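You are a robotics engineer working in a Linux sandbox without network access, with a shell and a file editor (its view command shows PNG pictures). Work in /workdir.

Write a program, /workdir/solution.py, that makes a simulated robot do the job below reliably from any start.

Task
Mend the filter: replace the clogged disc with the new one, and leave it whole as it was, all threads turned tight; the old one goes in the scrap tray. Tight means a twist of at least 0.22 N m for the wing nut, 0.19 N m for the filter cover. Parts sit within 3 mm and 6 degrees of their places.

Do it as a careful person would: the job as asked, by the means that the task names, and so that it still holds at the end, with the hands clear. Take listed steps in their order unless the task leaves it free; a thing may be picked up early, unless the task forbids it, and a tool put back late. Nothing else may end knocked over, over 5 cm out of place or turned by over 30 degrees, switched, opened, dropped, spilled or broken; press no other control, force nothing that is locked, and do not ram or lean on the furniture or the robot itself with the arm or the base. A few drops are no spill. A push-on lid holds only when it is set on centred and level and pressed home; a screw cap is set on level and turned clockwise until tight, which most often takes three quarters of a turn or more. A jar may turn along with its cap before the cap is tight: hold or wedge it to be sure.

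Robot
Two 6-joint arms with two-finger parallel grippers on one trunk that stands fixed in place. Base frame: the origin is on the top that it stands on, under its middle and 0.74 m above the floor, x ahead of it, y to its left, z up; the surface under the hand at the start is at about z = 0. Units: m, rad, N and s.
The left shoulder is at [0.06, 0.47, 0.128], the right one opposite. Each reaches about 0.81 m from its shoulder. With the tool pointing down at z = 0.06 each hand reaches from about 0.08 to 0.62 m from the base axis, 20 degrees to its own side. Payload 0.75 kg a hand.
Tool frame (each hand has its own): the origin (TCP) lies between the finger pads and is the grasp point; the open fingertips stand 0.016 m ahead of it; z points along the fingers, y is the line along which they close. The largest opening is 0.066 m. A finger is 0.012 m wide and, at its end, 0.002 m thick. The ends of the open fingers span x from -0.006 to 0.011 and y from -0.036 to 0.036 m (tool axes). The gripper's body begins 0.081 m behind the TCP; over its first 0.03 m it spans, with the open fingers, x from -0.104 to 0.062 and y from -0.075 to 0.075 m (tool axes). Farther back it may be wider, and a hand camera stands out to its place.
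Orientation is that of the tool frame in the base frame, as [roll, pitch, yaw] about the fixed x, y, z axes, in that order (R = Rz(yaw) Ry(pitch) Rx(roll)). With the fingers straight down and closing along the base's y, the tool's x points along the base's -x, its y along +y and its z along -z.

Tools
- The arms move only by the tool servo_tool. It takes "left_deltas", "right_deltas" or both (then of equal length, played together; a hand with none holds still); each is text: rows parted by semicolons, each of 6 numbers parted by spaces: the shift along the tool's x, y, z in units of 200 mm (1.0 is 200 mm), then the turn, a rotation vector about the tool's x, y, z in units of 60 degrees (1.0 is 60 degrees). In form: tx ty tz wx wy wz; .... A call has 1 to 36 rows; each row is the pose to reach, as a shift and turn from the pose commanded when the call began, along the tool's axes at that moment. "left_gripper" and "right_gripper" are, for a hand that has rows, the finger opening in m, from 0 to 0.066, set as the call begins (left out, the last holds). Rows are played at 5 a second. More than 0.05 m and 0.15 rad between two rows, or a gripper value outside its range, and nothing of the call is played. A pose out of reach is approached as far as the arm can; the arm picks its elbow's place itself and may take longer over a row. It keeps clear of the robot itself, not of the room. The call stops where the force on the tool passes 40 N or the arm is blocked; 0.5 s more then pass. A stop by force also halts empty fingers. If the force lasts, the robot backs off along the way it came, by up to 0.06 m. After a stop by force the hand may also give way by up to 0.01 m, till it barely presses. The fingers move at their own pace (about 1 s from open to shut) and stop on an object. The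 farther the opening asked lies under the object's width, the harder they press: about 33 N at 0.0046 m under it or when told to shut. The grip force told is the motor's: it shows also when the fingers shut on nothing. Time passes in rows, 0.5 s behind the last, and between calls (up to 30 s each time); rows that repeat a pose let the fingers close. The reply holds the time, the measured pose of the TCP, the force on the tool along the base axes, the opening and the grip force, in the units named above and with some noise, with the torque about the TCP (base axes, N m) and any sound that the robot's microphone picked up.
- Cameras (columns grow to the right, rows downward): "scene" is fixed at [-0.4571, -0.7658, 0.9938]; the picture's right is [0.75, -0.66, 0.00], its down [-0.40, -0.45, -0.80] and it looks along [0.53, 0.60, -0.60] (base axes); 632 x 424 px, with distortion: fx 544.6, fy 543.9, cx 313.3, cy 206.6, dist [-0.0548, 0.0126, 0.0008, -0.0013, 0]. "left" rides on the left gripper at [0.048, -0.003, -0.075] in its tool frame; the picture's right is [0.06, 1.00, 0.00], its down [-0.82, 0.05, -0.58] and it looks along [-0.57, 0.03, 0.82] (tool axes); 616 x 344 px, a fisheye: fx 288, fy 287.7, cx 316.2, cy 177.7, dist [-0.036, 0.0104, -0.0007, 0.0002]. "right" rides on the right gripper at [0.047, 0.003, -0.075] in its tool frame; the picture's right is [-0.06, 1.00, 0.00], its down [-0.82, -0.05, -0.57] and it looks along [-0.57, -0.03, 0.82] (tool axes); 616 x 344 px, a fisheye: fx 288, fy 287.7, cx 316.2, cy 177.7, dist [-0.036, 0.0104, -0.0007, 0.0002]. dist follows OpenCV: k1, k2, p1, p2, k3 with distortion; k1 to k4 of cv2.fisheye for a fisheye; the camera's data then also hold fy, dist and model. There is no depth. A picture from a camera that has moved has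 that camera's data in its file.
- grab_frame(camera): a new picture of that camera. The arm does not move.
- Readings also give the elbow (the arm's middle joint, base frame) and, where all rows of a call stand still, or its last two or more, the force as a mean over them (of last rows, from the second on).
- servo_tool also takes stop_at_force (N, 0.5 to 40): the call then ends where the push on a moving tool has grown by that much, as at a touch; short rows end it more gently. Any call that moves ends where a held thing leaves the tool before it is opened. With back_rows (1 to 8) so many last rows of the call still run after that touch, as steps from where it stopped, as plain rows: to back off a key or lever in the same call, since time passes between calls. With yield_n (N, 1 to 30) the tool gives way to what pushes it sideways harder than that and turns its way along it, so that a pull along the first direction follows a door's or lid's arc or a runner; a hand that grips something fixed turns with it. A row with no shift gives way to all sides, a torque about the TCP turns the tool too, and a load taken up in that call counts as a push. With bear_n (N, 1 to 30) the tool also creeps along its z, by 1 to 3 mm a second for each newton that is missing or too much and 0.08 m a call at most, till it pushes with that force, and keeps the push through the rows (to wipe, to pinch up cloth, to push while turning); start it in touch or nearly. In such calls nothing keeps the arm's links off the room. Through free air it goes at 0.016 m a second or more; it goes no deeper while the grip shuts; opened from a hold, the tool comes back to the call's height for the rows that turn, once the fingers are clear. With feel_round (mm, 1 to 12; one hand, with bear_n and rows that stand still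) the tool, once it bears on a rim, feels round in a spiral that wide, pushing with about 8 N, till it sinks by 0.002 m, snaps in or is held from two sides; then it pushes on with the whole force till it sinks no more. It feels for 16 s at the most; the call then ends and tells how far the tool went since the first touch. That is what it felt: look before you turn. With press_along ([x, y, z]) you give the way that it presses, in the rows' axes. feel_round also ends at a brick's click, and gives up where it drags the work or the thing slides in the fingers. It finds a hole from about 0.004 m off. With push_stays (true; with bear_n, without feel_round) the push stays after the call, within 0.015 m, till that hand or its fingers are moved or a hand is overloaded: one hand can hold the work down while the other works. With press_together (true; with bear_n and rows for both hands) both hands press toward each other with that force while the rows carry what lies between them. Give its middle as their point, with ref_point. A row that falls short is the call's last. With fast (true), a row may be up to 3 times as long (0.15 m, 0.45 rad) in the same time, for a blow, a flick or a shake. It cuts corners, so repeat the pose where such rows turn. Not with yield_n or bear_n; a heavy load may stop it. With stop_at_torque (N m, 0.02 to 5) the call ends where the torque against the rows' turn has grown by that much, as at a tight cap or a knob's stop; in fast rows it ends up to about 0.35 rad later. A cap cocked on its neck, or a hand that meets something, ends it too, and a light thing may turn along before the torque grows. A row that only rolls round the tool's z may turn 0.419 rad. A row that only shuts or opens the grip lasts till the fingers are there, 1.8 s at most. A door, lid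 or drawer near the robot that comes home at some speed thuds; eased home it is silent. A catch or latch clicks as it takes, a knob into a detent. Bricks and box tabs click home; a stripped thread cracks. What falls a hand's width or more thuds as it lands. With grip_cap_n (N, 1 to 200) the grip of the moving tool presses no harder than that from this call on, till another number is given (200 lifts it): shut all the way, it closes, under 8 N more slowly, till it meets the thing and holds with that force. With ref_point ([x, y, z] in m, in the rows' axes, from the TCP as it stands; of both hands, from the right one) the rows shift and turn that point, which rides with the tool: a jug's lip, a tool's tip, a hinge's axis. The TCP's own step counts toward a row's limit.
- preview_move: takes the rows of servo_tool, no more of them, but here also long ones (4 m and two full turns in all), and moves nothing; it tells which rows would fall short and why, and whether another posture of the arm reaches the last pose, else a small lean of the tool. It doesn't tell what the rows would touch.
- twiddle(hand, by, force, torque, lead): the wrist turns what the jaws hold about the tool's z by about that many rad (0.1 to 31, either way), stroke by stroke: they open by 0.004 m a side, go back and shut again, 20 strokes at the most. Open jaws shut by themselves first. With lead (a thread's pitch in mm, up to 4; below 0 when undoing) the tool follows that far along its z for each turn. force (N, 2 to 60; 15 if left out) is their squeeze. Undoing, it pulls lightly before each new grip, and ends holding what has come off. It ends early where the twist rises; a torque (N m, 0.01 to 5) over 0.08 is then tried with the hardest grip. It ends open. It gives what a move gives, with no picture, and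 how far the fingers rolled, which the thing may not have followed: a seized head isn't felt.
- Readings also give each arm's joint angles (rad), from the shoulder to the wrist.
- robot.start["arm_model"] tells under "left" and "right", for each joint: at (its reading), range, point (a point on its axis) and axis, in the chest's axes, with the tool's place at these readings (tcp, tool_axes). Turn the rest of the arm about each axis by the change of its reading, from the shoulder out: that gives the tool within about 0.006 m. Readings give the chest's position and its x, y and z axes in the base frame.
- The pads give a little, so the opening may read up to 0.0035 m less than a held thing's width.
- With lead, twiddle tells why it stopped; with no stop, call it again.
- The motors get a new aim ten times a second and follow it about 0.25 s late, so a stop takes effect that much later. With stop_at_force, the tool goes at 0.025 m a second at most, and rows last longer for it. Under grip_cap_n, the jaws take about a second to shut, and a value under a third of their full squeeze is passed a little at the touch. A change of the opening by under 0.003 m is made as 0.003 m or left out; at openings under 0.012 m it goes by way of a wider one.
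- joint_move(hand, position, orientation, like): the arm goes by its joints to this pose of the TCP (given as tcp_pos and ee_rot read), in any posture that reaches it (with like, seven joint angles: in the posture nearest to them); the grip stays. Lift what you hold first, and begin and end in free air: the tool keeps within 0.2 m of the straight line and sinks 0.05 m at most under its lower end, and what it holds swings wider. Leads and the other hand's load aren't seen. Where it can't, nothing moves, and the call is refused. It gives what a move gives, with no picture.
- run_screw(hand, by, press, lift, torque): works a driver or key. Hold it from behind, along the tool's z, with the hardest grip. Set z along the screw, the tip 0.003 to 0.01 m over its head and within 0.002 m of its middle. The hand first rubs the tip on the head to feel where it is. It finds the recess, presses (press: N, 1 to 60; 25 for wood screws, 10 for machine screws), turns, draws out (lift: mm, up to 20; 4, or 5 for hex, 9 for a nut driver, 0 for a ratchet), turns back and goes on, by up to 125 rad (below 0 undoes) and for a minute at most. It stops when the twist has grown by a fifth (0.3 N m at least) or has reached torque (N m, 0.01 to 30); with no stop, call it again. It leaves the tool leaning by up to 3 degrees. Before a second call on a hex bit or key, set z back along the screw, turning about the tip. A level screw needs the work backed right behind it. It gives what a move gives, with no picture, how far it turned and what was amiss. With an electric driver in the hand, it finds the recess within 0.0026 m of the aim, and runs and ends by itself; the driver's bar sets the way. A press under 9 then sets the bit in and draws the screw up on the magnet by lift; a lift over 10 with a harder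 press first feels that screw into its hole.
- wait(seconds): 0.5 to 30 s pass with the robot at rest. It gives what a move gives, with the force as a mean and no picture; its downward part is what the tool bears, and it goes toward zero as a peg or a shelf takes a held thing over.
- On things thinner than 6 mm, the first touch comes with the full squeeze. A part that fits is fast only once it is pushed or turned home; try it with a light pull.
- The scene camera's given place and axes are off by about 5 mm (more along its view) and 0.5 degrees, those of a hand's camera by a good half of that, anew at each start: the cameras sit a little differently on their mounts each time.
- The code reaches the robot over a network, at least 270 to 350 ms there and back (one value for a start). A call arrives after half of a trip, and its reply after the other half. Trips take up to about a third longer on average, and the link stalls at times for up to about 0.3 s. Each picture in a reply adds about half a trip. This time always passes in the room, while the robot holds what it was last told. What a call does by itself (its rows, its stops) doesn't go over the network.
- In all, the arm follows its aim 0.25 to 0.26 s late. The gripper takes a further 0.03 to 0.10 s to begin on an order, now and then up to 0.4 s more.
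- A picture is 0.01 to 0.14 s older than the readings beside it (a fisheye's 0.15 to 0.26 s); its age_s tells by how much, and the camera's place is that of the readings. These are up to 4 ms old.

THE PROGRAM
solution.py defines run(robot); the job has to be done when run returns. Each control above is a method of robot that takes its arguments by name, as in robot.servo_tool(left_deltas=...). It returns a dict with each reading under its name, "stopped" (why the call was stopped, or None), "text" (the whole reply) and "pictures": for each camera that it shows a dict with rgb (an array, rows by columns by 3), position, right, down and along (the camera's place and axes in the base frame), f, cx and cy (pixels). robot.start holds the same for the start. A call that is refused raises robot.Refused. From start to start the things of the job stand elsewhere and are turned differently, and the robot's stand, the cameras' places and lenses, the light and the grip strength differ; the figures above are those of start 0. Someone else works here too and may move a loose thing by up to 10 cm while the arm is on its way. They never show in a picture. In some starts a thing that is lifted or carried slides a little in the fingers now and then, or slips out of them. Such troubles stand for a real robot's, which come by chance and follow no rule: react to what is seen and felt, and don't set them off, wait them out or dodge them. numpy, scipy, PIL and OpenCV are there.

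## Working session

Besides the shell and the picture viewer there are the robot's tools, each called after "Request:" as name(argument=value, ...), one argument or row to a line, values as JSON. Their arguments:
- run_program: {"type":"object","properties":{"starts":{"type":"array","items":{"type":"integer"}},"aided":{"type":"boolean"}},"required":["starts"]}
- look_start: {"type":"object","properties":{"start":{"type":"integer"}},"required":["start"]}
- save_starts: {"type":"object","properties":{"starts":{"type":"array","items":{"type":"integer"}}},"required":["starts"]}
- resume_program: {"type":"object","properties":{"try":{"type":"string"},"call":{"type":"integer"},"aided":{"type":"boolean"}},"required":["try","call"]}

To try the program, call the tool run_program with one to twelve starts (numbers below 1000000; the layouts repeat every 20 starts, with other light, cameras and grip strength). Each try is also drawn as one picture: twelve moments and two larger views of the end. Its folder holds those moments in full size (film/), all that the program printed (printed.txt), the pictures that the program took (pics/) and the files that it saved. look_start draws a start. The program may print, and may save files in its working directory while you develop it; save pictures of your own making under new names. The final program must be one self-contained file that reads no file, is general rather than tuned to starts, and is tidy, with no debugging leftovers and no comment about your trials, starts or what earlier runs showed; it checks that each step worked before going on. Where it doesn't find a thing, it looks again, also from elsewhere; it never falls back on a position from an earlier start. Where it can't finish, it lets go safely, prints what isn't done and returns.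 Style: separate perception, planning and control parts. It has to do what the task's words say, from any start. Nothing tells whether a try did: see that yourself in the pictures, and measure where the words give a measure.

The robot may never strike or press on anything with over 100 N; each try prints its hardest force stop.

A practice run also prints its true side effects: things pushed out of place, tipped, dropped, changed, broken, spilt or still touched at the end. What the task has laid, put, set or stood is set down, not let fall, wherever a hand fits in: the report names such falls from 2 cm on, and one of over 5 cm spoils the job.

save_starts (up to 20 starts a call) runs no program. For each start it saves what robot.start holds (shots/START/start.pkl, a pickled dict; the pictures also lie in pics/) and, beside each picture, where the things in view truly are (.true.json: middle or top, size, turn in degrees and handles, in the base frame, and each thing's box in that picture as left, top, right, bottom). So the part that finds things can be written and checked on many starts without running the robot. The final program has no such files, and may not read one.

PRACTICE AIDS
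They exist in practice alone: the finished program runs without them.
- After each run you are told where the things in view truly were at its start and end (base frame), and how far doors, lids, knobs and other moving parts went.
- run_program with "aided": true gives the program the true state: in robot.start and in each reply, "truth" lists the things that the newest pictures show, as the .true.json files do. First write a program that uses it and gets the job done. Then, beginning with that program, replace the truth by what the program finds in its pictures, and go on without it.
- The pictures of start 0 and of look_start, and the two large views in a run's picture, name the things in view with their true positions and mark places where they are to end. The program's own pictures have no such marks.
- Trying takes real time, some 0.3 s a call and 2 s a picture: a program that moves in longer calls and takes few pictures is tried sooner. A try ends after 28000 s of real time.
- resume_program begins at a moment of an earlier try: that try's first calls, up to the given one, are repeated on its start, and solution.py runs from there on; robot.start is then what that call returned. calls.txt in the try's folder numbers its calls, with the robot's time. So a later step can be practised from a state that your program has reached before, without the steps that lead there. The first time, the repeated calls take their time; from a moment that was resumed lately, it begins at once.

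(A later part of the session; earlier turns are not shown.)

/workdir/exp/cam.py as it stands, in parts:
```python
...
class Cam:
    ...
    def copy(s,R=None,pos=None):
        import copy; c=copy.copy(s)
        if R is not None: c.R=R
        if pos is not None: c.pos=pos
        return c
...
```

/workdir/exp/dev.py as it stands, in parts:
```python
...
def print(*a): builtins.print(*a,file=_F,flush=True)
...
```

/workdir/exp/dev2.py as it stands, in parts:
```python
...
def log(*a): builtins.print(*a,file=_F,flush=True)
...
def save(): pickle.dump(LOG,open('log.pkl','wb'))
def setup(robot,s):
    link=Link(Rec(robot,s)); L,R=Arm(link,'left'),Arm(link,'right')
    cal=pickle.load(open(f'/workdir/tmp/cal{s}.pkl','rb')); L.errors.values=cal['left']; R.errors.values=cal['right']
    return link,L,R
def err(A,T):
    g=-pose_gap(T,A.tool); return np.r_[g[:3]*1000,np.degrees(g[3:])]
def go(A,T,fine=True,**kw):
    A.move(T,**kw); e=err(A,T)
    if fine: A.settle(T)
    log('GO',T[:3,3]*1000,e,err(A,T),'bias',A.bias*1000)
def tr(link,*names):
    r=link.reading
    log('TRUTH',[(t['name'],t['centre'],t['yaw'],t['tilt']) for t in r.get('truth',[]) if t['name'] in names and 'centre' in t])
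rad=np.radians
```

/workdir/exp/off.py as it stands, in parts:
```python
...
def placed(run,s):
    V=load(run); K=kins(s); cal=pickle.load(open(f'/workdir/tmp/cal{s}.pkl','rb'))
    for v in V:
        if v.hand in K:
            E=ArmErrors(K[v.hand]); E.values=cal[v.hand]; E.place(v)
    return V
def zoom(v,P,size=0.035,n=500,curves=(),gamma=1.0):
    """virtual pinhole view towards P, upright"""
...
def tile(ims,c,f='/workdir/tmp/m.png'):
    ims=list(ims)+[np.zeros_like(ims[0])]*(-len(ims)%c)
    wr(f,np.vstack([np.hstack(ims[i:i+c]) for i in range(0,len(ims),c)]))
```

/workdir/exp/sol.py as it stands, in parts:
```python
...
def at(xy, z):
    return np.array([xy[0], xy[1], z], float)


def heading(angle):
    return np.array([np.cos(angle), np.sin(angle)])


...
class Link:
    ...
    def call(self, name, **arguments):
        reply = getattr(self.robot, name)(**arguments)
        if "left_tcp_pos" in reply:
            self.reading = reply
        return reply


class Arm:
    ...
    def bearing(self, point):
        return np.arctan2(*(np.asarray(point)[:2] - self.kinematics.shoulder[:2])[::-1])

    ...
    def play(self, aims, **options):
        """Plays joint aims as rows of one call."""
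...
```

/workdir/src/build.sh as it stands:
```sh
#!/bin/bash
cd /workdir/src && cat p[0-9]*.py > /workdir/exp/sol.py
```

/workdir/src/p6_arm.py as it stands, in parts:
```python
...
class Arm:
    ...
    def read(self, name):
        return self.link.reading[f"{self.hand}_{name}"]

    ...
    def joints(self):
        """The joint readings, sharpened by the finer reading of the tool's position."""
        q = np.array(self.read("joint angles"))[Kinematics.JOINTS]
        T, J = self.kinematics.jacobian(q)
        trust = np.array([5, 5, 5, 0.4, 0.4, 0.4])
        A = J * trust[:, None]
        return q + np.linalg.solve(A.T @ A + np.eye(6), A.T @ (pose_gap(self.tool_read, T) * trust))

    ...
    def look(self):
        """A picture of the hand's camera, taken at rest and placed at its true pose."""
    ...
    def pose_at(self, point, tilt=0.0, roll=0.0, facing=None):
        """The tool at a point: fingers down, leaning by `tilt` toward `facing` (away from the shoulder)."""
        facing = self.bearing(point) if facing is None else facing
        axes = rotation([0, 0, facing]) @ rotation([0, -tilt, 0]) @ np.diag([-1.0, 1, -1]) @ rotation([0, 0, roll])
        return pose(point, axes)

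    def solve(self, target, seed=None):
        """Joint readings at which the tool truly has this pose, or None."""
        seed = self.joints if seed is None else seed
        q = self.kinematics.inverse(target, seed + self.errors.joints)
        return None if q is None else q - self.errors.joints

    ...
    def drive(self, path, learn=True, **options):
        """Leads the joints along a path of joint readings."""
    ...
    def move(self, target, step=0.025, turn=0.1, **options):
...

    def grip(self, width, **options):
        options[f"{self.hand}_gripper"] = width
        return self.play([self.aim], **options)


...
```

View /workdir/tmp/m.png

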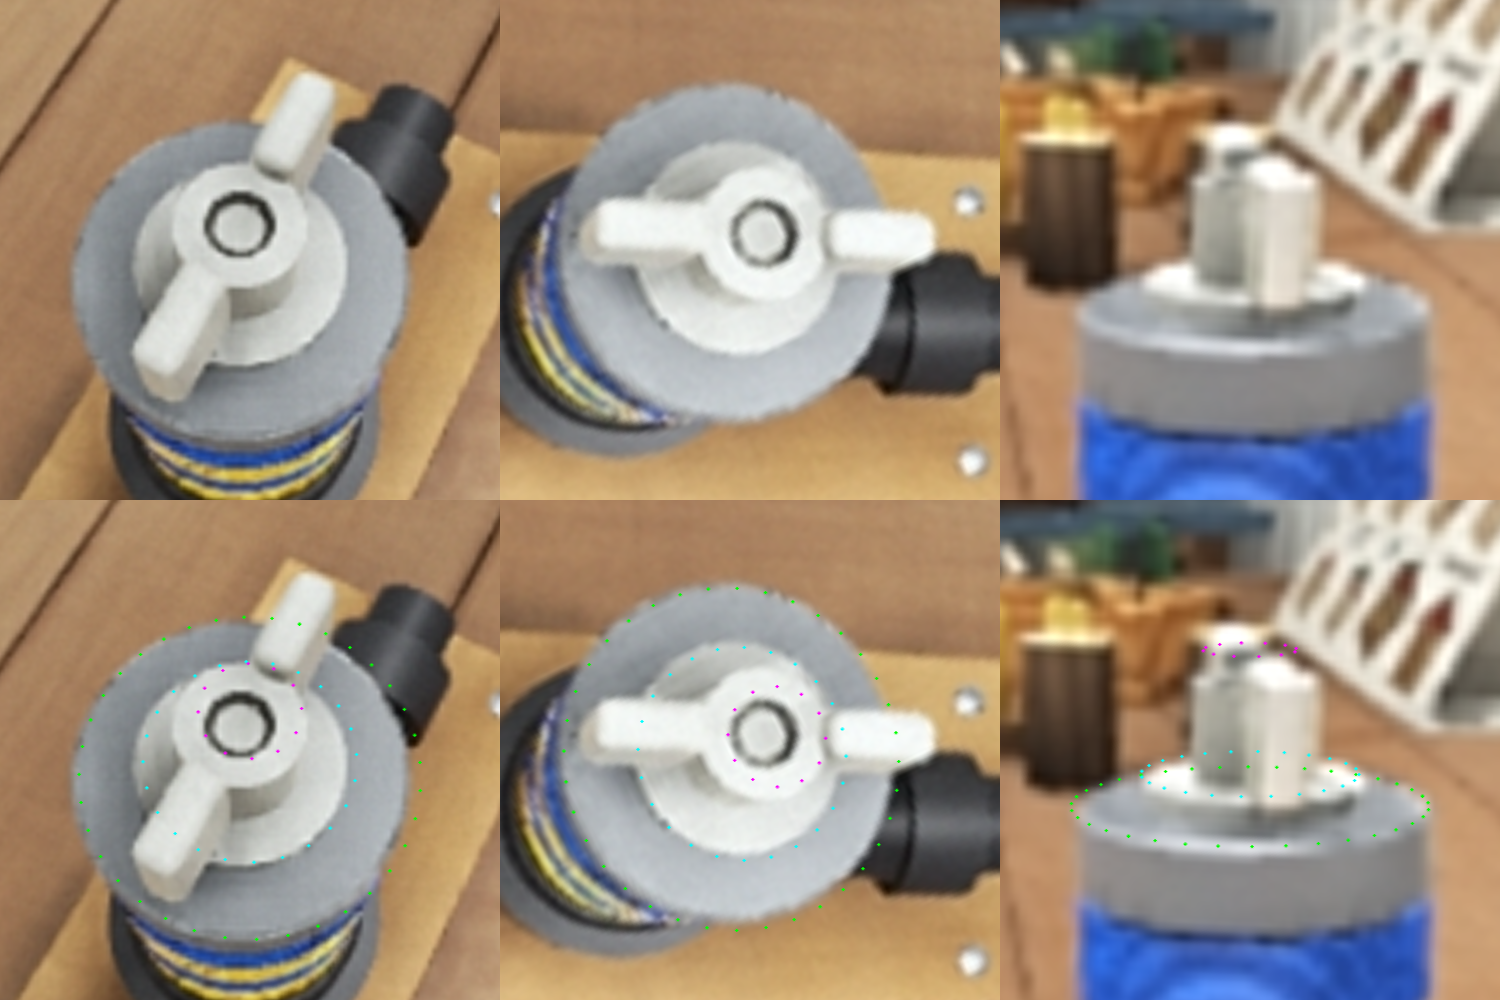

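```bash
cd /workdir; tail -2 runs/008_start15/calls.txt
python3 - <<'E'
s=open('/workdir/src/p6_arm.py').read()
s=s.replace("""    def grip(self, width, **options):""","""    def spin(self, roll, rise=0.0, turn=0.35, **options):
        \"\"\"Turns the last joint to the given reading while the tool rises by so much.\"\"\"
        start, tool = self.joints, self.tool
        tool[2, 3] += rise
        end = np.r_[self.solve(tool)[:5], roll]
        count = int(np.ceil(abs(roll - start[5]) / turn)) + 1
        return self.drive([start + (end - start) * part for part in np.r_[np.linspace(0, 1, count + 1)[1:], 1]], **options)

    def grip(self, width, **options):""")
open('/workdir/src/p6_arm.py','w').write(s)
E
src/build.sh
cat > solution.py <<'E'
import sys; sys.path.insert(0,'/workdir/exp')
from dev2 import *
def nut(link): return [t for t in link.reading['truth'] if t['name']=='wing nut'][0]
def run(robot):
  try:
    link,L,R=setup(robot,15); f=np.array([0.24,0.05])
    T=L.pose_at(at(f,0.20),facing=-np.pi+0.001)
    go(L,T,turn=0.14); q0=L.joints[5]
    L.look()
    for k in range(16):
        z=nut(link)['centre'][2]+0.012
        go(L,L.pose_at(at(f,z),facing=-np.pi+0.001),step=0.01)
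        L.grip(0.0,grip_cap_n=200)
        if k==0: L.look()
        L.spin(q0+np.pi,0.0015,learn=False); tr(link,'wing nut'); log(err(L,L.pose_at(at(f,z),facing=0)))
        if nut(link)['centre'][2]>0.163:
            T=L.tool; U=T.copy(); U[2,3]+=0.008; L.move(U,step=0.004,learn=False); rise=L.tool[2,3]-T[2,3]; log('rise',rise); tr(link,'wing nut')
            if rise>0.004: break
            L.move(T,step=0.004,learn=False)
        L.grip(0.06)
        L.spin(q0)
    L.look(); R.look()
    go(L,L.pose_at(at(f,0.22),facing=0),False)
    L.look(); R.look()
  finally: save()
E
```

```text
117 439.8 s wait
118 440.2 s grab_frame
```

Request:
resume_program(
  try="008_start15",
  call=117,
  aided=true,
)

```text
start 15: the program crashed; ended at 459 s after 13 calls; force stops 0; side effects: filter nut is still touched; picture: runs/009_start15/film.png
truly, at the start (base frame, m): disc middle [0.158, -0.024, 0.007], turned -144.0 degrees; yellow disc middle [0.24, 0.05, 0.087], turned -90.0 degrees; blue disc middle [0.24, 0.05, 0.101], turned -90.0 degrees; yellow disc middle [0.24, 0.05, 0.115], turned -90.0 degrees; blue disc middle [0.24, 0.05, 0.129], turned -90.0 degrees; pressure ring middle [0.24, 0.05, 0.142], turned -90.0 degrees; wing nut middle [0.24, 0.05, 0.158], turned -90.0 degrees; filter cover middle [0.24, 0.05, 0.124], turned -90.0 degrees; clogged disc middle [0.24, 0.05, 0.073], turned -90.0 degrees; scrap tray top [0.31, -0.22, 0.004], turned -90.0 degrees; scrap tray middle [0.31, -0.22, 0.013], turned -90.0 degrees; leaflet middle [0.53, 0.089, 0.133], turned -90.0 degrees
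truly, at the end (base frame, m): disc middle [0.158, -0.024, 0.007], turned -144.0 degrees; yellow disc middle [0.24, 0.05, 0.087], turned -90.0 degrees; blue disc middle [0.24, 0.05, 0.101], turned -90.0 degrees; yellow disc middle [0.24, 0.05, 0.115], turned -90.0 degrees; blue disc middle [0.24, 0.05, 0.129], turned -90.0 degrees; pressure ring middle [0.24, 0.05, 0.142], turned -90.0 degrees; wing nut middle [0.24, 0.05, 0.158], turned -90.0 degrees; filter cover middle [0.139, 0.264, 0.074], turned -26.0 degrees; clogged disc middle [0.24, 0.05, 0.073], turned -90.0 degrees; scrap tray top [0.31, -0.22, 0.004], turned -90.0 degrees; scrap tray middle [0.31, -0.22, 0.013], turned -90.0 degrees; leaflet middle [0.53, 0.089, 0.133], turned -90.0 degrees
Traceback (most recent call last):
  File "solution.py", line 15, in run
    L.spin(q0+np.pi,0.0015,learn=False); tr(link,'wing nut'); log(err(L,L.pose_at(at(f,z),facing=0)))
    ~~~~~~^^^^^^^^^^^^^^^^^^^^^^^^^^^^^
  File "/workdir/exp/sol.py", line 525, in spin
    return self.drive([start + (end - start) * part for part in np.r_[np.linspace(0, 1, count + 1)[1:], 1]], **options)
           ~~~~~~~~~~^^^^^^^^^^^^^^^^^^^^^^^^^^^^^^^^^^^^^^^^^^^^^^^^^^^^^^^^^^^^^^^^^^^^^^^^^^^^^^^^^^^^^^^^^^^^^^^^^^
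  File "/workdir/exp/sol.py", line 478, in drive
    reply = self.play(aims, **options)
  File "/workdir/exp/sol.py", line 463, in play
    reply = self.link.call("servo_tool", **options)
  File "/workdir/exp/sol.py", line 363, in call
    reply = getattr(self.robot, name)(**arguments)
  File "/workdir/exp/dev2.py", line 16, in f
    r=getattr(s.r,name)(**kw)
Refused: row 3 steps farther than a row can; nothing moved
```

```bash
cd /workdir; grep -v "^  #.*{} t=" runs/009_start15/trace.txt | cut -c1-170; ls runs/009_start15/pics | grep png | tr '\n' ' '
```

```text
GO [240.  50. 200.] [ 0.3 -0.1  3.2 -0.3 -0.1  0.4] [ 0.1  0.5  0.8 -0.  -0.  -0.1] bias [ 0.   3.1  1.9  0.   0.  -3.2]
GO [240.  50. 170.] [ 0.3  0.5  4.4 -0.1 -0.1 -0.1] [-0.1  0.2  1.1 -0.3  0.  -0.4] bias [ 0.  18.   3.8  0.  -2.9  2.8]
  #10 servo_tool l {'grip_cap_n': 200, 'left_gripper': 0.0} t=456.5 p=[238.8  53.4 171.3] F=[-1.4, 3.5, 3.1] Mz=0.06 w=0.0409 g=33.4 q6=-2.025 
143_left.png 151_left.png 
```

```bash
cd /workdir; sed -i 's/def spin(self, roll, rise=0.0, turn=0.35, \*\*options)/def spin(self, roll, rise=0.0, turn=0.135, **options)/' src/p6_arm.py; src/build.sh
```

```text
(no output)
```

Request:
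resume_program(
  try="008_start15",
  call=117,
  aided=true,
)

```text
start 15: the program ran to its end; ended at 715 s after 108 calls; force stops 0; side effects: filter nut is still touched; picture: runs/010_start15/film.png
truly, at the start (base frame, m): disc middle [0.158, -0.024, 0.007], turned -144.0 degrees; yellow disc middle [0.24, 0.05, 0.087], turned -90.0 degrees; blue disc middle [0.24, 0.05, 0.101], turned -90.0 degrees; yellow disc middle [0.24, 0.05, 0.115], turned -90.0 degrees; blue disc middle [0.24, 0.05, 0.129], turned -90.0 degrees; pressure ring middle [0.24, 0.05, 0.142], turned -90.0 degrees; wing nut middle [0.24, 0.05, 0.158], turned -90.0 degrees; filter cover middle [0.24, 0.05, 0.124], turned -90.0 degrees; clogged disc middle [0.24, 0.05, 0.073], turned -90.0 degrees; scrap tray top [0.31, -0.22, 0.004], turned -90.0 degrees; scrap tray middle [0.31, -0.22, 0.013], turned -90.0 degrees; leaflet middle [0.53, 0.089, 0.133], turned -90.0 degrees
truly, at the end (base frame, m): disc middle [0.158, -0.024, 0.007], turned -144.0 degrees; yellow disc middle [0.24, 0.05, 0.087], turned -90.0 degrees; blue disc middle [0.24, 0.05, 0.101], turned -90.0 degrees; yellow disc middle [0.24, 0.05, 0.115], turned -90.0 degrees; blue disc middle [0.24, 0.05, 0.129], turned -90.0 degrees; pressure ring middle [0.24, 0.05, 0.142], turned -90.0 degrees; wing nut middle [0.24, 0.05, 0.204], turned 86.0 degrees; filter cover middle [0.139, 0.264, 0.074], turned -26.0 degrees; clogged disc middle [0.24, 0.05, 0.073], turned -90.0 degrees; scrap tray top [0.31, -0.22, 0.004], turned -90.0 degrees; scrap tray middle [0.31, -0.22, 0.013], turned -90.0 degrees; leaflet middle [0.53, 0.089, 0.133], turned -90.0 degrees
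```

```bash
cd /workdir; grep -v "^  #.*{} t=" runs/010_start15/trace.txt | grep -v left_gripper | cut -c1-170; ls runs/010_start15/pics | grep png | tr '\n' ' '
```

```text
GO [240.  50. 200.] [ 0.3 -0.1  3.2 -0.3 -0.1  0.4] [ 0.1  0.5  0.8 -0.  -0.  -0.1] bias [ 0.   3.1  1.9  0.   0.  -3.2]
GO [240.  50. 170.] [ 0.2  0.6  4.3 -0.1 -0.1 -0.1] [-0.   0.2  1.  -0.3 -0.1  0.1] bias [ 0.  16.8  4.7  0.  -3.3 -3.3]
TRUTH [('wing nut', [0.24, 0.05, 0.158], 89.0, 0)]
[ 1.4  0.3  1.2 -0.2 -0.3 -0.1]
GO [240.  50. 170.] [ 0.2 -0.3  2.1 -0.3 -0.1 -0. ] [-0.2  0.2 -0.  -0.1 -0.  -0. ] bias [ 0.2 21.1  3.4 -0.2 -3.7 -5.2]
TRUTH [('wing nut', [0.24, 0.05, 0.159], -91.0, 0)]
[ 0.9  0.2  0.4  0.2 -0.1 -0.5]
GO [240.  50. 171.] [ 0.6 -0.9 -0.4 -0.2  0.  -0.1] [-0.2  0.1 -0.3 -0.1  0.2  0.4] bias [ 1.2 19.7  4.6 -2.  -1.3 -4.3]
TRUTH [('wing nut', [0.24, 0.05, 0.16], 89.0, 0)]
[ 1.6  0.4  0.5 -0.3  0.1  0.2]
GO [240.  50. 172.] [-0.9  0.4 -0.4 -0.1  0.1  0.1] [-0.6  0.3  0.1  0.2 -0.  -0. ] bias [ 0.4 21.9  4.6 -1.3 -0.7 -2.7]
TRUTH [('wing nut', [0.24, 0.05, 0.16], -92.0, 0)]
[ 2.1  0.4 -1.5  0.5  0.2  0.1]
GO [240.  50. 172.] [-0.1  0.4 -0.2  0.4  0.2 -0. ] [-0.1  0.4 -0.2  0.4  0.2 -0. ] bias [ 0.5 18.9  8.6 -1.4 -7.3 -0.6]
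TRUTH [('wing nut', [0.24, 0.05, 0.161], 88.0, 0)]
[ 0.9  0.3  0.   0.1 -0.3 -0.1]
GO [240.  50. 173.] [-1.  -0.7 -0.6 -0.1  0.  -0.3] [-0.2  1.7 -1.5  0.2  0.1  0. ] bias [ 1.2 22.7  2.  -3.7 -1.  -3.5]
TRUTH [('wing nut', [0.24, 0.05, 0.161], -93.0, 0)]
[ 1.4  0.4 -1.3  0.3 -0.2 -0.3]
GO [240.  50. 173.] [-0.3 -0.1 -0.4  0.  -0.1 -0.1] [-0.3 -0.1 -0.4  0.  -0.1 -0.1] bias [ 0.1 23.1  0.4 -2.4  0.6 -5.9]
TRUTH [('wing nut', [0.24, 0.05, 0.162], 88.0, 0)]
[ 1.9  0.3  0.2  0.1 -0.3 -0. ]
GO [240.  50. 174.] [ 0.1 -0.8  1.2 -0.2 -0.  -0.5] [-0.4  0.7  1.   0.2  0.2 -0.3] bias [-0.2 22.6  4.9 -2.4 -4.4 -4.1]
TRUTH [('wing nut', [0.24, 0.05, 0.163], -92.0, 0)]
[ 1.3  0.5  1.6 -0.1 -0.1 -0.1]
GO [240.  50. 174.] [-0.4 -0.4 -0.4 -0.2  0.  -0.1] [-0.4 -0.4 -0.4 -0.2  0.  -0.1] bias [-0.6 24.   1.7 -2.4  0.1 -3.4]
TRUTH [('wing nut', [0.24, 0.05, 0.163], 88.0, 0)]
[ 1.4  0.1 -2.4  0.7  0.1 -0. ]
GO [240.  50. 175.] [-0.  -0.4 -1.6  0.3  0.1  0.1] [-0.   0.4 -0.9  0.3  0.   0.1] bias [-0.6 20.   4.6 -2.6 -2.6 -2.9]
TRUTH [('wing nut', [0.24, 0.05, 0.164], -92.0, 0)]
[ 0.7  0.3 -0.1  0.2 -0.3 -0.4]
rise 0.000436080191429572
TRUTH [('wing nut', [0.24, 0.05, 0.164], -92.0, 0)]
GO [240.  50. 176.] [ 0.4 -0.5  2.1 -0.3 -0.1 -0.2] [-0.   0.6 -0.9  0.2  0.1  0.3] bias [-0.3 21.8  5.2 -2.6 -1.5 -7.1]
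TRUTH [('wing nut', [0.24, 0.05, 0.164], 87.0, 0)]
[ 1.3  0.2 -1.1  0.5  0.1 -0.1]
rise 0.00036143431655086267
TRUTH [('wing nut', [0.24, 0.05, 0.164], 87.0, 0)]
GO [240.  50. 176.] [ 0.6  0.1 -1.   0.1 -0.1 -0. ] [ 0.6  0.1 -1.   0.1 -0.1 -0. ] bias [-0.  20.6  4.3 -1.1 -0.2 -1.1]
TRUTH [('wing nut', [0.24, 0.05, 0.165], -93.0, 0)]
[ 0.4  0.5 -0.1  0.1  0.  -0. ]
rise 0.0006684258719451275
TRUTH [('wing nut', [0.24, 0.05, 0.165], -93.0, 0)]
GO [240.  50. 177.] [ 0.2 -1.6  2.9 -0.4 -0.3 -0.1] [ 0.9 -2.1  2.4 -0.6 -0.2  0.3] bias [-1.8 19.7 12.9 -1.8 -3.3 -6.2]
TRUTH [('wing nut', [0.239, 0.05, 0.167], 86.0, 0)]
[-0.7 -0.   4.8 -0.2  0.  -0.2]
rise 0.008586198276478857
TRUTH [('wing nut', [0.239, 0.05, 0.176], 86.0, 0)]
GO [240.  50. 220.] [-0.7  0.2 -1.3  0.2  0.1 -0. ] [-0.7  0.2 -1.3  0.2  0.1 -0. ] bias [-1.8 19.3 10.  -1.7 -3.  -7.1]
143_left.png 150_left.png 248_left.png 250_right.png 253_left.png 255_right.png 
```

```bash
cd /workdir/exp; cat > t.py <<'E'
from off import *
V=placed('010',15); f=[0.24,0.05]
print([(v.hand[0],v.i) for v in V])
cur=[np.array([at(f,z) for z in np.arange(0.15,0.19,0.005)])]
tile([zoom(V[1],at(f,0.16),0.032),zoom(V[2],at(f,0.17),0.032),zoom(V[3],at(f,0.165),0.032),zoom(V[4],at(f,0.20),0.045),zoom(V[5],at(f,0.175),0.04),zoom(V[5],at(f,0.175),0.04,500,cur)],3)
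E
python3 t.py
```

```text
[('l', 4), ('l', 11), ('l', 101), ('r', 103), ('l', 106), ('r', 108)]
```

View /workdir/tmp/m.png

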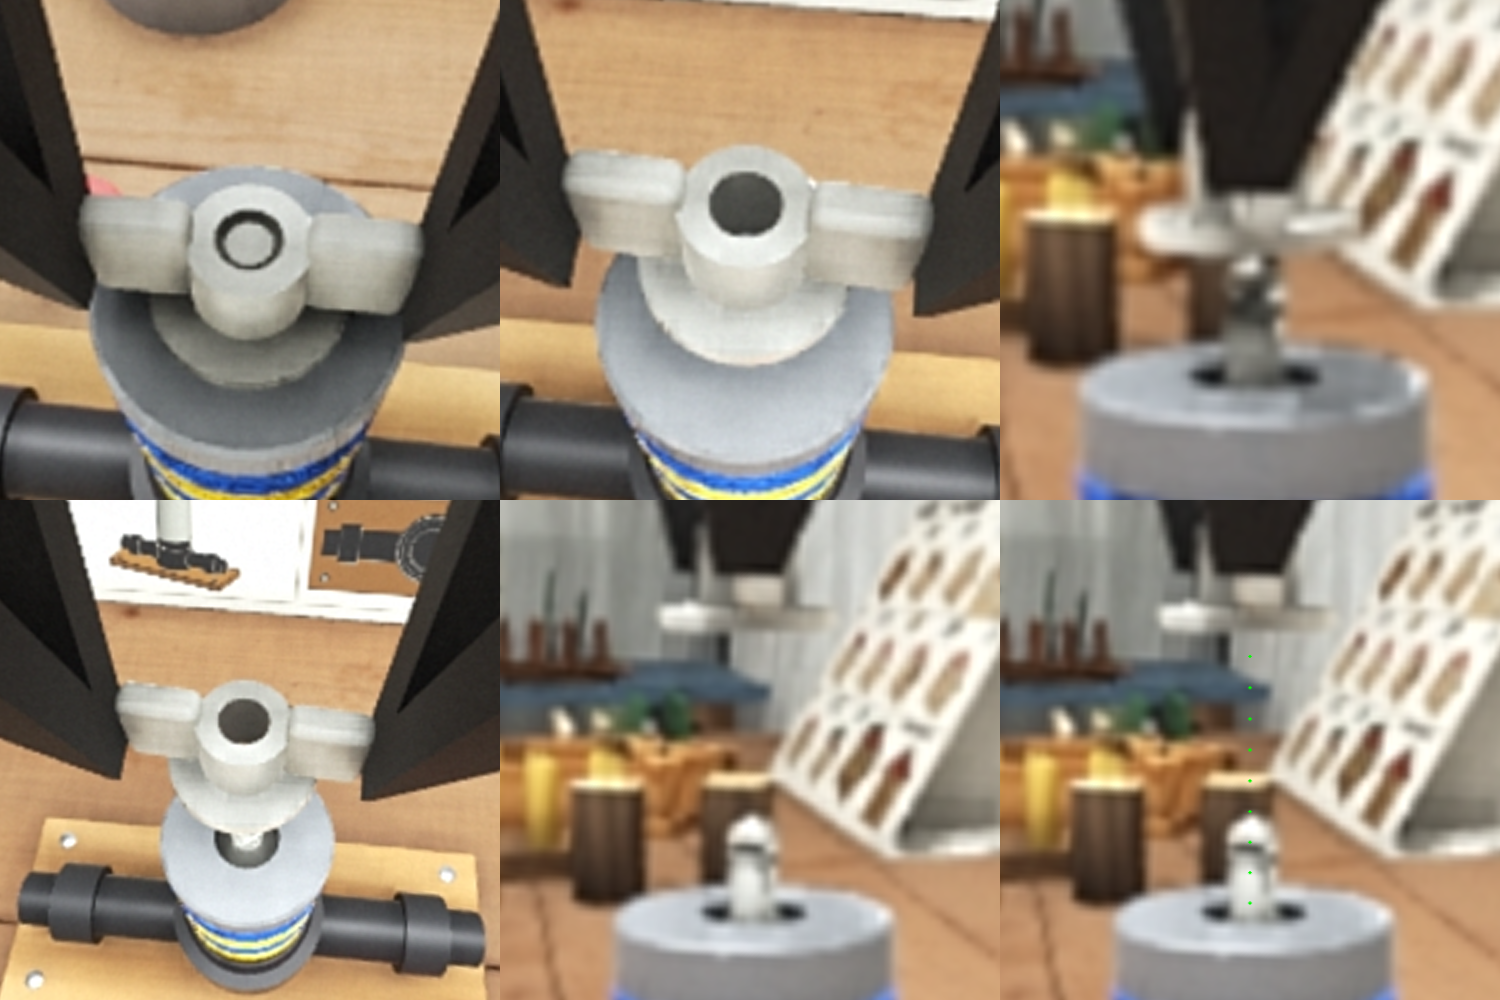

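```bash
cd /workdir; tail -2 runs/010_start15/calls.txt
cat > solution.py <<'E'
import sys; sys.path.insert(0,'/workdir/exp')
from dev2 import *
def nut(link): return [t for t in link.reading['truth'] if t['name']=='wing nut'][0]
def run(robot):
  try:
    link,L,R=setup(robot,15); f=np.array([0.24,0.05])
    L.look()
    go(L,L.pose_at(at(f,0.205),facing=0),False,step=0.01)
    go(L,L.pose_at(at(f,0.192),facing=0),step=0.005); q1=L.joints[5]; tr(link,'wing nut')
    go(L,L.pose_at(at(f,0.184),facing=0),False,step=0.003); tr(link,'wing nut')
    go(L,L.pose_at(at(f,0.177),facing=0),False,step=0.003,learn=False); tr(link,'wing nut')
    for k in range(18):
        r=L.spin(q1-np.pi,-0.0007,learn=False,stop_at_torque=0.1); tr(link,'wing nut'); log(r['left_moment'],err(L,L.pose_at(at(f,0.177),facing=0)))
        if r['stopped']: break
        L.grip(0.056)
        L.spin(q1,turn=0.4)
        z=nut(link)['centre'][2]+0.012
        go(L,L.pose_at(at(f,z),facing=0),step=0.01)
        L.grip(0.0)
    r=link.call('wait',seconds=1); log(r['left_moment'],L.joints[5])
    for i in range(25):
        a=L.aim.copy(); a[5]-=0.015; r=L.play([a,a,a]); log('M',r['left_moment'],round(L.joints[5],3),round(a[5],3),nut(link)['yaw'],r['left_grip_width'])
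        if abs(r['left_moment'][2])>0.36: break
    L.grip(0.056); tr(link,'wing nut')
  finally: save()
E
```

```text
224 713.8 s wait
225 714.2 s grab_frame
```

Request:
resume_program(
  try="010_start15",
  call=224,
  aided=true,
)

```text
start 15: the program ran to its end; ended at 935 s after 87 calls; force stops 0; side effects: none; picture: runs/011_start15/film.png
truly, at the start (base frame, m): disc middle [0.158, -0.024, 0.007], turned -144.0 degrees; yellow disc middle [0.24, 0.05, 0.087], turned -90.0 degrees; blue disc middle [0.24, 0.05, 0.101], turned -90.0 degrees; yellow disc middle [0.24, 0.05, 0.115], turned -90.0 degrees; blue disc middle [0.24, 0.05, 0.129], turned -90.0 degrees; pressure ring middle [0.24, 0.05, 0.142], turned -90.0 degrees; wing nut middle [0.24, 0.05, 0.158], turned -90.0 degrees; filter cover middle [0.24, 0.05, 0.124], turned -90.0 degrees; clogged disc middle [0.24, 0.05, 0.073], turned -90.0 degrees; scrap tray top [0.31, -0.22, 0.004], turned -90.0 degrees; scrap tray middle [0.31, -0.22, 0.013], turned -90.0 degrees; leaflet middle [0.53, 0.089, 0.133], turned -90.0 degrees
truly, at the end (base frame, m): disc middle [0.158, -0.024, 0.007], turned -144.0 degrees; yellow disc middle [0.24, 0.05, 0.087], turned -90.0 degrees; blue disc middle [0.24, 0.05, 0.101], turned -90.0 degrees; yellow disc middle [0.24, 0.05, 0.115], turned -90.0 degrees; blue disc middle [0.24, 0.05, 0.129], turned -90.0 degrees; pressure ring middle [0.24, 0.05, 0.142], turned -90.0 degrees; wing nut middle [0.24, 0.05, 0.158], turned 68.0 degrees; filter cover middle [0.139, 0.264, 0.074], turned -26.0 degrees; clogged disc middle [0.24, 0.05, 0.073], turned -90.0 degrees; scrap tray top [0.31, -0.22, 0.004], turned -90.0 degrees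; scrap tray middle [0.31, -0.22, 0.013], turned -90.0 degrees; leaflet middle [0.53, 0.089, 0.133], turned -90.0 degrees
```

```bash
cd /workdir; grep -v "^  #.*{} t=" runs/011_start15/trace.txt | grep -v left_gripper | cut -c1-250
```

```text
GO [240.  50. 205.] [ 0.3 -0.6  1.8  0.2 -0.  -0.2] [ 0.3 -0.6  1.8  0.2 -0.  -0.2] bias [  0.   -4.6  11.8   0.  -10.    0. ]
GO [240.  50. 192.] [-0.1 -0.3 -6.3  0.4  0.1 -0.3] [-0.3 -0.3 -0.6  0.2  0.  -0.3] bias [  0.  -17.9   7.1   0.3  -2.8   8.8]
TRUTH [('wing nut', [0.24, 0.049, 0.177], 86.0, 0)]
GO [240.  50. 184.] [-0.5  0.2  0.9  0.2  0.1  0.1] [-0.5  0.2  0.9  0.2  0.1  0.1] bias [  0.  -18.3  11.2   0.3  -9.1   6.2]
TRUTH [('wing nut', [0.24, 0.05, 0.17], 86.0, 0)]
GO [240.  50. 177.] [-0.2  0.5  2.3 -0.2 -0.2 -0.1] [-0.2  0.5  2.3 -0.2 -0.2 -0.1] bias [  0.  -18.3  11.2   0.3  -9.1   6.2]
TRUTH [('wing nut', [0.24, 0.05, 0.165], 86.0, 0)]
  #9 servo_tool l {'stop_at_torque': 0.1} t=731.9 p=[240.   53.4 179.2] F=[4.6, -10.8, -5.3] Mz=0.07 w=0.0409 g=33.4 q6=-2.025 
TRUTH [('wing nut', [0.24, 0.05, 0.164], -93.0, 0)]
[0.31, 0.23, 0.07] [  1.    0.4   2.1  -0.6   1.3 179.7]
GO [240.  50. 176.] [-0.1 -0.2  0.4 -0.2 -0.1  0. ] [-0.1 -0.2  0.4 -0.2 -0.1  0. ] bias [  0.  -17.   10.3   0.3  -7.1   8.3]
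  #14 servo_tool l {'stop_at_torque': 0.1} t=747.3 p=[240.2  53.3 175.7] F=[3.1, -0.9, 3.2] Mz=0.03 w=0.0409 g=32.8 q6=-2.019 
TRUTH [('wing nut', [0.24, 0.05, 0.164], 88.0, 0)]
[-0.24, -0.11, 0.03] [   1.3    0.3   -1.4    0.5   -0.3 -180. ]
GO [240.  50. 176.] [ 0.1 -0.   0.2  0.  -0.   0.4] [ 0.1 -0.   0.2  0.  -0.   0.4] bias [  0.  -17.   11.    0.3  -7.7   7.1]
  #19 servo_tool l {'stop_at_torque': 0.1} t=762.6 p=[239.2  53.3 176. ] F=[2.0, 0.5, 3.4] Mz=0.08 w=0.0409 g=33.3 q6=-2.026 
TRUTH [('wing nut', [0.24, 0.05, 0.163], -93.0, 0)]
[-0.29, -0.06, 0.08] [  0.2   0.4  -1.2  -0.    0.  179.6]
GO [240.  50. 175.] [-0.2 -0.7 -0.1 -0.1 -0.   0. ] [-0.2 -0.7 -0.1 -0.1 -0.   0. ] bias [  0.  -17.   12.1   0.3  -6.7   7.4]
  #24 servo_tool l {'stop_at_torque': 0.1} t=778.3 p=[240.1  53.3 174.5] F=[3.3, -6.2, 10.4] Mz=0.06 w=0.0409 g=33.1 q6=-2.018 
TRUTH [('wing nut', [0.24, 0.05, 0.163], 87.0, 0)]
[-0.12, -0.08, 0.06] [   1.1    0.3   -2.7    0.3   -0.2 -179.9]
GO [240.  50. 175.] [ 0.1  0.4 -1.6  0.2  0.1  0.1] [-0.6  0.   0.8 -0.1 -0.1  0.1] bias [  0.  -16.3   9.3   0.3  -5.7  10.4]
  #30 servo_tool l {'stop_at_torque': 0.1} t=796.4 p=[240.5  53.6 175. ] F=[7.9, -12.4, 0.3] Mz=0.07 w=0.0409 g=32.8 q6=-2.019 
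TRUTH [('wing nut', [0.24, 0.05, 0.162], -92.0, 0)]
[0.26, 0.1, 0.07] [   1.5    0.5   -2.1    0.5   -0.7 -179.9]
GO [240.  50. 174.] [-0.3 -0.6 -0.8 -0.   0.1 -0.1] [-0.3 -0.6 -0.8 -0.   0.1 -0.1] bias [  0.  -17.6   9.1   0.3  -4.2   8. ]
  #35 servo_tool l {'stop_at_torque': 0.1} t=811.3 p=[240.3  53.1 172.5] F=[3.9, -8.2, 12.6] Mz=0.02 w=0.0409 g=33.0 q6=-2.019 
TRUTH [('wing nut', [0.24, 0.05, 0.161], 88.0, 0)]
[0.19, -0.02, 0.02] [   1.3    0.3   -4.6    0.1    0.2 -179.9]
GO [240.  50. 173.] [-0.3  0.7 -0.9  0.3  0.1  0.2] [ 0.  -0.1  1.2 -0.1 -0.1  0.2] bias [  0.  -18.1   7.9   0.8  -5.1   8.8]
  #43 servo_tool l {'stop_at_torque': 0.1} t=831.0 p=[239.4  53.3 174.1] F=[2.3, -5.7, -4.3] Mz=0.06 w=0.0409 g=32.5 q6=-2.023 
TRUTH [('wing nut', [0.24, 0.05, 0.161], -92.0, 0)]
[0.2, 0.14, 0.06] [  0.4   0.4  -3.   -0.4   0.5 179.7]
GO [240.  50. 173.] [-0.1  0.1  1.1 -0.1 -0.1 -0. ] [-0.1  0.1  1.1 -0.1 -0.1 -0. ] bias [  0.  -16.4   8.4   0.9  -5.6  10.6]
  #48 servo_tool l {'stop_at_torque': 0.1} t=845.6 p=[239.6  53.4 173.5] F=[1.2, -1.3, 6.0] Mz=0.07 w=0.0409 g=32.9 q6=-2.012 
TRUTH [('wing nut', [0.24, 0.05, 0.16], 88.0, 0)]
[-0.11, 0.02, 0.07] [   0.7    0.4   -3.7    0.1   -0.2 -179.5]
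GO [240.  50. 172.] [ 0.3  0.4 -0.9  0.1 -0.2  0.2] [ 0.3  0.4 -0.9  0.1 -0.2  0.2] bias [  0.  -16.4   5.7   3.6  -3.8   8.5]
  #53 servo_tool l {'stop_at_torque': 0.1} t=860.2 p=[239.5  53.6 171.3] F=[-1.8, 3.0, 0.1] Mz=0.06 w=0.0409 g=33.0 q6=-2.021 
TRUTH [('wing nut', [0.24, 0.05, 0.16], -92.0, 0)]
[-0.44, -0.16, 0.06] [  0.5   0.5  -5.8  -0.5  -0.3 179.7]
GO [240.  50. 172.] [ 0.2  0.1  0.3 -0.   0.3  0.3] [ 0.2  0.1  0.3 -0.   0.3  0.3] bias [  2.5 -17.4   8.1  -0.9  -6.8  10.4]
  #58 servo_tool l {'stop_at_torque': 0.1} t=875.4 p=[239.3  53.2 173.1] F=[5.0, -10.4, 2.1] Mz=0.03 w=0.0409 g=32.6 q6=-2.014 
TRUTH [('wing nut', [0.24, 0.05, 0.159], 88.0, 0)]
[0.45, 0.18, 0.03] [   0.3    0.4   -4.1   -0.3   -0.5 -179.6]
GO [240.  50. 171.] [ 0.  -0.   0.2 -0.2 -0.1 -0.4] [ 0.  -0.   0.2 -0.2 -0.1 -0.4] bias [  2.4 -15.4   5.6  -0.6  -3.4  12.3]
  #63 servo_tool l {'stop_at_torque': 0.1} t=890.7 p=[239.6  53.4 170.6] F=[2.8, -1.9, 8.4] Mz=0.03 w=0.0409 g=32.7 q6=-2.019 
TRUTH [('wing nut', [0.24, 0.05, 0.158], -92.0, 0)]
[-0.12, -0.09, 0.03] [  0.7   0.3  -6.5  -0.6  -0.2 179.8]
GO [240.  50. 170.] [-0.8  0.1 -0.9  0.1  0.   0.1] [ 0.4 -0.5  1.1 -0.1 -0.1  0.1] bias [  0.1 -15.4   6.1  -0.3  -3.1   5.8]
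  #70 servo_tool l {'stop_at_torque': 0.1} t=907.8 p=[239.7  53.1 170.7] F=[-0.5, -0.8, 2.9] Mz=0.17 w=0.0409 g=33.0 q6=-2.012 
TRUTH [('wing nut', [0.24, 0.05, 0.158], 89.0, 0)]
[0.29, 0.07, 0.17] [   0.7    0.2   -6.4   -0.1    0.1 -179.6]
GO [240.  50. 170.] [-0.4 -0.8  1.1 -0.1  0.1  0.4] [-0.5  0.6 -1.   0.4 -0.1 -0.2] bias [ -0.4 -16.    6.7   2.3  -3.1   8.3]
  #76 servo_tool l {'stop_at_torque': 0.1} t=918.3 p=[238.4  53.6 168.7] F=[-1.5, 3.3, 0.0] Mz=-0.28 w=0.0409 g=33.0 q6=0.826 stopped in row 3 (left hand): the torque grew by the amount asked; the commanded pose is now the measured one stopped in row
TRUTH [('wing nut', [0.24, 0.05, 0.158], 72.0, 0)]
[-0.01, -0.15, -0.28] [ -0.5   0.6  -8.4   0.3  -0.1 -17.2]
[0.21, -0.02, -0.23] 0.8329663171998319
M [0.04, -0.07, -0.01] 0.833 0.819 73.0 0.0409
M [0.0, -0.12, 0.09] 0.833 0.804 73.0 0.0409
M [0.05, -0.15, 0.28] 0.826 0.789 72.0 0.0409
M [-0.07, -0.1, 0.28] 0.81 0.774 71.0 0.0409
M [-0.2, -0.08, 0.32] 0.794 0.759 71.0 0.0409
M [-0.41, 0.02, 0.29] 0.78 0.744 70.0 0.0409
M [-0.24, -0.14, 0.36] 0.768 0.729 69.0 0.0409
M [-0.35, -0.01, 0.33] 0.754 0.714 68.0 0.0409
M [-0.42, 0.06, 0.37] 0.742 0.699 68.0 0.0409
TRUTH [('wing nut', [0.24, 0.05, 0.158], 68.0, 0)]
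```

```bash
cd /workdir; tail -1 runs/011_start15/calls.txt
cat > solution.py <<'E'
import sys; sys.path.insert(0,'/workdir/exp')
from dev2 import *
def th(link,n): return [t for t in link.reading['truth'] if t['name']==n][0]
def ramp(link,L,n,top,step=0.04):
    for i in range(40):
        a=L.aim.copy(); a[5]-=step; r=L.play([a,a,a]); log('M',r['left_moment'][2],round(L.joints[5],3),round(a[5],3),th(link,n)['yaw'],th(link,n)['centre'][2],r['left_grip_width'],[l for l in r['text'].split('\n') if 'ound' in l or 'rack' in l])
        if abs(r['left_moment'][2])>top or a[5]<-2.9: break
def run(robot):
  try:
    link,L,R=setup(robot,15); f=np.array([0.24,0.05]); t=rad(30)
    go(L,L.pose_at(at(f,0.22)),False)
    p=np.array([0.139,0.264]); g=p-0.003*heading(L.bearing(p))
    go(L,L.pose_at(at(g,0.22),t),False,left_gripper=0.066)
    go(L,L.pose_at(at(g,0.18),t)); L.look()
    go(L,L.pose_at(at(g,0.149),t),step=0.01)
    L.grip(0.0); L.look()
    go(L,L.pose_at(at(g,0.34),t),False); tr(link,'filter cover')
    g=f-0.003*heading(L.bearing(f))
    go(L,L.pose_at(at(g,0.34),t)); L.look(); R.look(); tr(link,'filter cover')
    for z in (0.31,0.28,0.24,0.22,0.212,0.206,0.202):
        go(L,L.pose_at(at(g,z),t),False,step=0.005,learn=z>0.21); tr(link,'filter cover')
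    R.look()
    L.grip(0.06); R.look(); tr(link,'filter cover')
    go(L,L.pose_at(at(g,0.235),t),False)
    go(L,L.pose_at(at(f,0.235)),False)
    L.spin(2.9,turn=0.4); roll=-L.joints[5]
    for k in range(5):
        z=th(link,'filter cover')['centre'][2]+0.075
        T=L.tool; T[:3,3]=at(f,z); go(L,T,step=0.01)
        L.grip(0.0)
        r=L.spin(-1.3,-0.002,learn=False,stop_at_torque=0.1); tr(link,'filter cover')
        if r['stopped']: break
        L.grip(0.056); L.spin(2.9,turn=0.4)
    ramp(link,L,'filter cover',1.2)
  finally: save()
E
```

```text
311 935.0 s servo_tool
```

Request:
resume_program(
  try="011_start15",
  call=311,
  aided=true,
)

```text
start 15: the program ran to its end; ended at 1101 s after 75 calls; force stops 0; side effects: filter cover is still touched; picture: runs/012_start15/film.png
truly, at the start (base frame, m): disc middle [0.158, -0.024, 0.007], turned -144.0 degrees; yellow disc middle [0.24, 0.05, 0.087], turned -90.0 degrees; blue disc middle [0.24, 0.05, 0.101], turned -90.0 degrees; yellow disc middle [0.24, 0.05, 0.115], turned -90.0 degrees; blue disc middle [0.24, 0.05, 0.129], turned -90.0 degrees; pressure ring middle [0.24, 0.05, 0.142], turned -90.0 degrees; wing nut middle [0.24, 0.05, 0.158], turned -90.0 degrees; filter cover middle [0.24, 0.05, 0.124], turned -90.0 degrees; clogged disc middle [0.24, 0.05, 0.073], turned -90.0 degrees; scrap tray top [0.31, -0.22, 0.004], turned -90.0 degrees; scrap tray middle [0.31, -0.22, 0.013], turned -90.0 degrees; leaflet middle [0.53, 0.089, 0.133], turned -90.0 degrees
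truly, at the end (base frame, m): disc middle [0.158, -0.024, 0.007], turned -144.0 degrees; yellow disc middle [0.24, 0.05, 0.087], turned -90.0 degrees; blue disc middle [0.24, 0.05, 0.101], turned -90.0 degrees; yellow disc middle [0.24, 0.05, 0.115], turned -90.0 degrees; blue disc middle [0.24, 0.05, 0.129], turned -90.0 degrees; pressure ring middle [0.24, 0.05, 0.142], turned -90.0 degrees; wing nut middle [0.24, 0.05, 0.158], turned 68.0 degrees; filter cover middle [0.24, 0.05, 0.124], turned -25.0 degrees; clogged disc middle [0.24, 0.05, 0.073], turned -90.0 degrees; scrap tray top [0.31, -0.22, 0.004], turned -90.0 degrees; scrap tray middle [0.31, -0.22, 0.013], turned -90.0 degrees; leaflet middle [0.53, 0.089, 0.133], turned -90.0 degrees
```

```bash
cd /workdir; grep -v "^  #.*{} t=" runs/012_start15/trace.txt | grep -v left_gripper | cut -c1-200
```

```text
GO [240.  50. 220.] [-0.8 -0.4 -4.2  0.5  0.2 -0.2] [-0.8 -0.4 -4.2  0.5  0.2 -0.2] bias [ 0.  -5.  -3.6 -0.4  1.3  0.8]
GO [137.9 266.8 220. ] [1.3 0.2 1.  1.  0.4 0.1] [1.3 0.2 1.  1.  0.4 0.1] bias [  7.9 -16.    8.2  -4.  -13.9   8.6]
GO [137.9 266.8 180. ] [-0.3  1.5  1.  -0.1 -0.1 -0.4] [ 0.2  0.4  1.2 -0.5 -0.1 -0.4] bias [ 12.7  -5.6   7.9  -9.1 -17.6  28. ]
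GO [137.9 266.8 149. ] [-0.1  0.3  0.6 -0.5  0.1  0.2] [-0.1  0.3  0.6 -0.5  0.1  0.2] bias [ 17.1  -0.    5.6 -15.4 -15.1  31.8]
GO [137.9 266.8 340. ] [ 2.  -3.1  0.3  0.1 -0.1  0.6] [ 2.  -3.1  0.3  0.1 -0.1  0.6] bias [ 12.   -9.4  10.8  -7.5 -11.7  20.2]
TRUTH [('filter cover', [0.14, 0.261, 0.265], -26.0, 1)]
GO [238.8  52.8 340. ] [-4.1 -1.9 -1.6  0.2  0.4  0. ] [-0.4  3.1 -3.7  1.   0.1  0.2] bias [-0.7 -9.9  3.9 -2.7 -1.2  5.4]
TRUTH [('filter cover', [0.239, 0.055, 0.261], -24.0, 2)]
GO [238.8  52.8 310. ] [-0.1  1.3 -0.7  0.3  0.3 -0.1] [-0.1  1.3 -0.7  0.3  0.3 -0.1] bias [ -0.7 -10.4   4.6  -6.4  -7.5   9.7]
TRUTH [('filter cover', [0.239, 0.052, 0.234], -24.0, 1)]
GO [238.8  52.8 280. ] [ 1.1 -0.1 -2.9  0.5  0.2  0.2] [ 1.1 -0.1 -2.9  0.5  0.2  0.2] bias [  1.1 -15.7   5.6  -6.5 -10.7   9.1]
TRUTH [('filter cover', [0.241, 0.051, 0.202], -24.0, 1)]
GO [238.8  52.8 240. ] [ 0.2 -0.4  0.3 -0.  -0.1  0.3] [ 0.2 -0.4  0.3 -0.  -0.1  0.3] bias [ -1.4 -15.6   6.6  -6.5 -10.2   9.1]
TRUTH [('filter cover', [0.24, 0.05, 0.165], -24.0, 1)]
GO [238.8  52.8 220. ] [ 0.5  1.6 -0.4 -0.1 -0.1  0.1] [ 0.5  1.6 -0.4 -0.1 -0.1  0.1] bias [  1.1 -11.3  -0.2  -6.   -5.6  10.1]
TRUTH [('filter cover', [0.24, 0.052, 0.145], -24.0, 1)]
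GO [238.8  52.8 212. ] [ 0.2  0.1  1.8 -0.3 -0.2 -0.1] [ 0.2  0.1  1.8 -0.3 -0.2 -0.1] bias [ 1.2 -8.3 -0.5 -6.  -3.8 11.2]
TRUTH [('filter cover', [0.24, 0.05, 0.139], -24.0, 1)]
GO [238.8  52.8 206. ] [ 0.6  0.1  2.4 -0.   0.   0.3] [ 0.6  0.1  2.4 -0.   0.   0.3] bias [ 1.2 -8.3 -0.5 -6.  -3.8 11.2]
TRUTH [('filter cover', [0.24, 0.05, 0.133], -24.0, 0)]
GO [238.8  52.8 202. ] [ 0.6  0.   6.3 -0.3 -0.1  0.2] [ 0.6  0.   6.3 -0.3 -0.1  0.2] bias [ 1.2 -8.3 -0.5 -6.  -3.8 11.2]
TRUTH [('filter cover', [0.24, 0.05, 0.133], -24.0, 0)]
TRUTH [('filter cover', [0.24, 0.05, 0.133], -24.0, 0)]
GO [238.8  52.8 235. ] [-1.9 -1.1  1.2 -0.1  0.1 -0.2] [-1.9 -1.1  1.2 -0.1  0.1 -0.2] bias [ 1.2 -8.5  2.7 -7.6 -6.  10.6]
GO [240.  50. 235.] [ 0.7 -0.4  0.8  0.  -0.8  0.1] [ 0.7 -0.4  0.8  0.  -0.8  0.1] bias [-1.4 -7.7  3.5  3.2 -3.5 10.6]
GO [240.  50. 208.] [-0.6 -0.3 -1.   0.3  0.1  0.4] [-0.6 -0.3 -1.   0.3  0.1  0.4] bias [ -2.7 -11.    5.9   3.2  -7.2   0.2]
  #39 servo_tool l {'stop_at_torque': 0.1} t=1008.4 p=[239.6  53.8 204.8] F=[3.6, -5.6, -0.6] Mz=0.1 w=0.0378 g=32.9 q6=-1.299 
TRUTH [('filter cover', [0.24, 0.05, 0.131], 95.0, 0)]
GO [240.  50. 206.] [-0.1 -0.4  1.4 -0.4 -0.2  0.1] [ 0.5  0.2 -0.6 -0.1  0.1  0.1] bias [-2.2 -5.6  4.3  3.2 -1.6  3.5]
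  #47 servo_tool l {'stop_at_torque': 0.1} t=1028.3 p=[239.3  53.1 203.9] F=[0.7, -0.3, 1.2] Mz=0.11 w=0.0378 g=32.7 q6=-1.3 
TRUTH [('filter cover', [0.24, 0.05, 0.129], -146.0, 0)]
GO [240.  50. 204.] [-0.6 -0.2 -0.4  0.2  0.1  0.1] [-0.6 -0.2 -0.4  0.2  0.1  0.1] bias [-3.4 -8.3  7.3  3.2 -5.5  2.4]
  #52 servo_tool l {'stop_at_torque': 0.1} t=1044.2 p=[239.7  53.2 200.7] F=[0.1, -3.2, 7.0] Mz=0.07 w=0.0376 g=32.1 q6=-1.3 
TRUTH [('filter cover', [0.24, 0.05, 0.127], 21.0, 0)]
GO [240.  50. 203.] [ 0.2  0.1 -0.5 -0.1  0.1 -0. ] [ 0.2  0.1 -0.5 -0.1  0.1 -0. ] bias [-2.4 -8.3  4.1  3.2 -2.   2.7]
  #57 servo_tool l {'stop_at_torque': 0.1} t=1061.4 p=[239.1  52.8 199.7] F=[-0.3, -1.9, 3.8] Mz=0.07 w=0.037 g=32.8 q6=-1.299 
TRUTH [('filter cover', [0.24, 0.05, 0.126], -125.0, 0)]
GO [240.  50. 201.] [-0.3  0.2  0.7  0.   0.  -0. ] [-0.3  0.2  0.7  0.   0.  -0. ] bias [-2.6 -8.1  5.6  3.2 -4.5  3.3]
  #62 servo_tool l {'stop_at_torque': 0.1} t=1081.1 p=[239.1  52.6 199. ] F=[-2.8, 3.7, 2.1] Mz=0.0 w=0.0372 g=33.1 q6=-1.288 stopped in row 34 (left hand): the torque grew by the amount asked; the co
TRUTH [('filter cover', [0.24, 0.05, 0.124], -4.0, 0)]
M 0.23 -1.307 -1.325 -5.0 0.124 0.0372 []
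M 0.24 -1.346 -1.365 -7.0 0.124 0.0372 []
M 0.29 -1.384 -1.405 -10.0 0.124 0.0372 []
M 0.3 -1.417 -1.445 -12.0 0.124 0.0372 []
M 0.33 -1.456 -1.485 -14.0 0.124 0.0372 []
M 0.35 -1.496 -1.525 -16.0 0.124 0.0372 []
M 0.36 -1.532 -1.565 -18.0 0.124 0.0372 []
M 0.43 -1.574 -1.605 -20.0 0.124 0.0372 []
M 0.4 -1.613 -1.645 -23.0 0.124 0.0372 []
M 0.43 -1.651 -1.685 -25.0 0.124 0.0372 []
M 0.85 -1.667 -1.725 -25.0 0.124 0.0372 []
M 1.06 -1.693 -1.765 -25.0 0.124 0.0372 []
M 1.25 -1.717 -1.805 -25.0 0.124 0.0374 []
```

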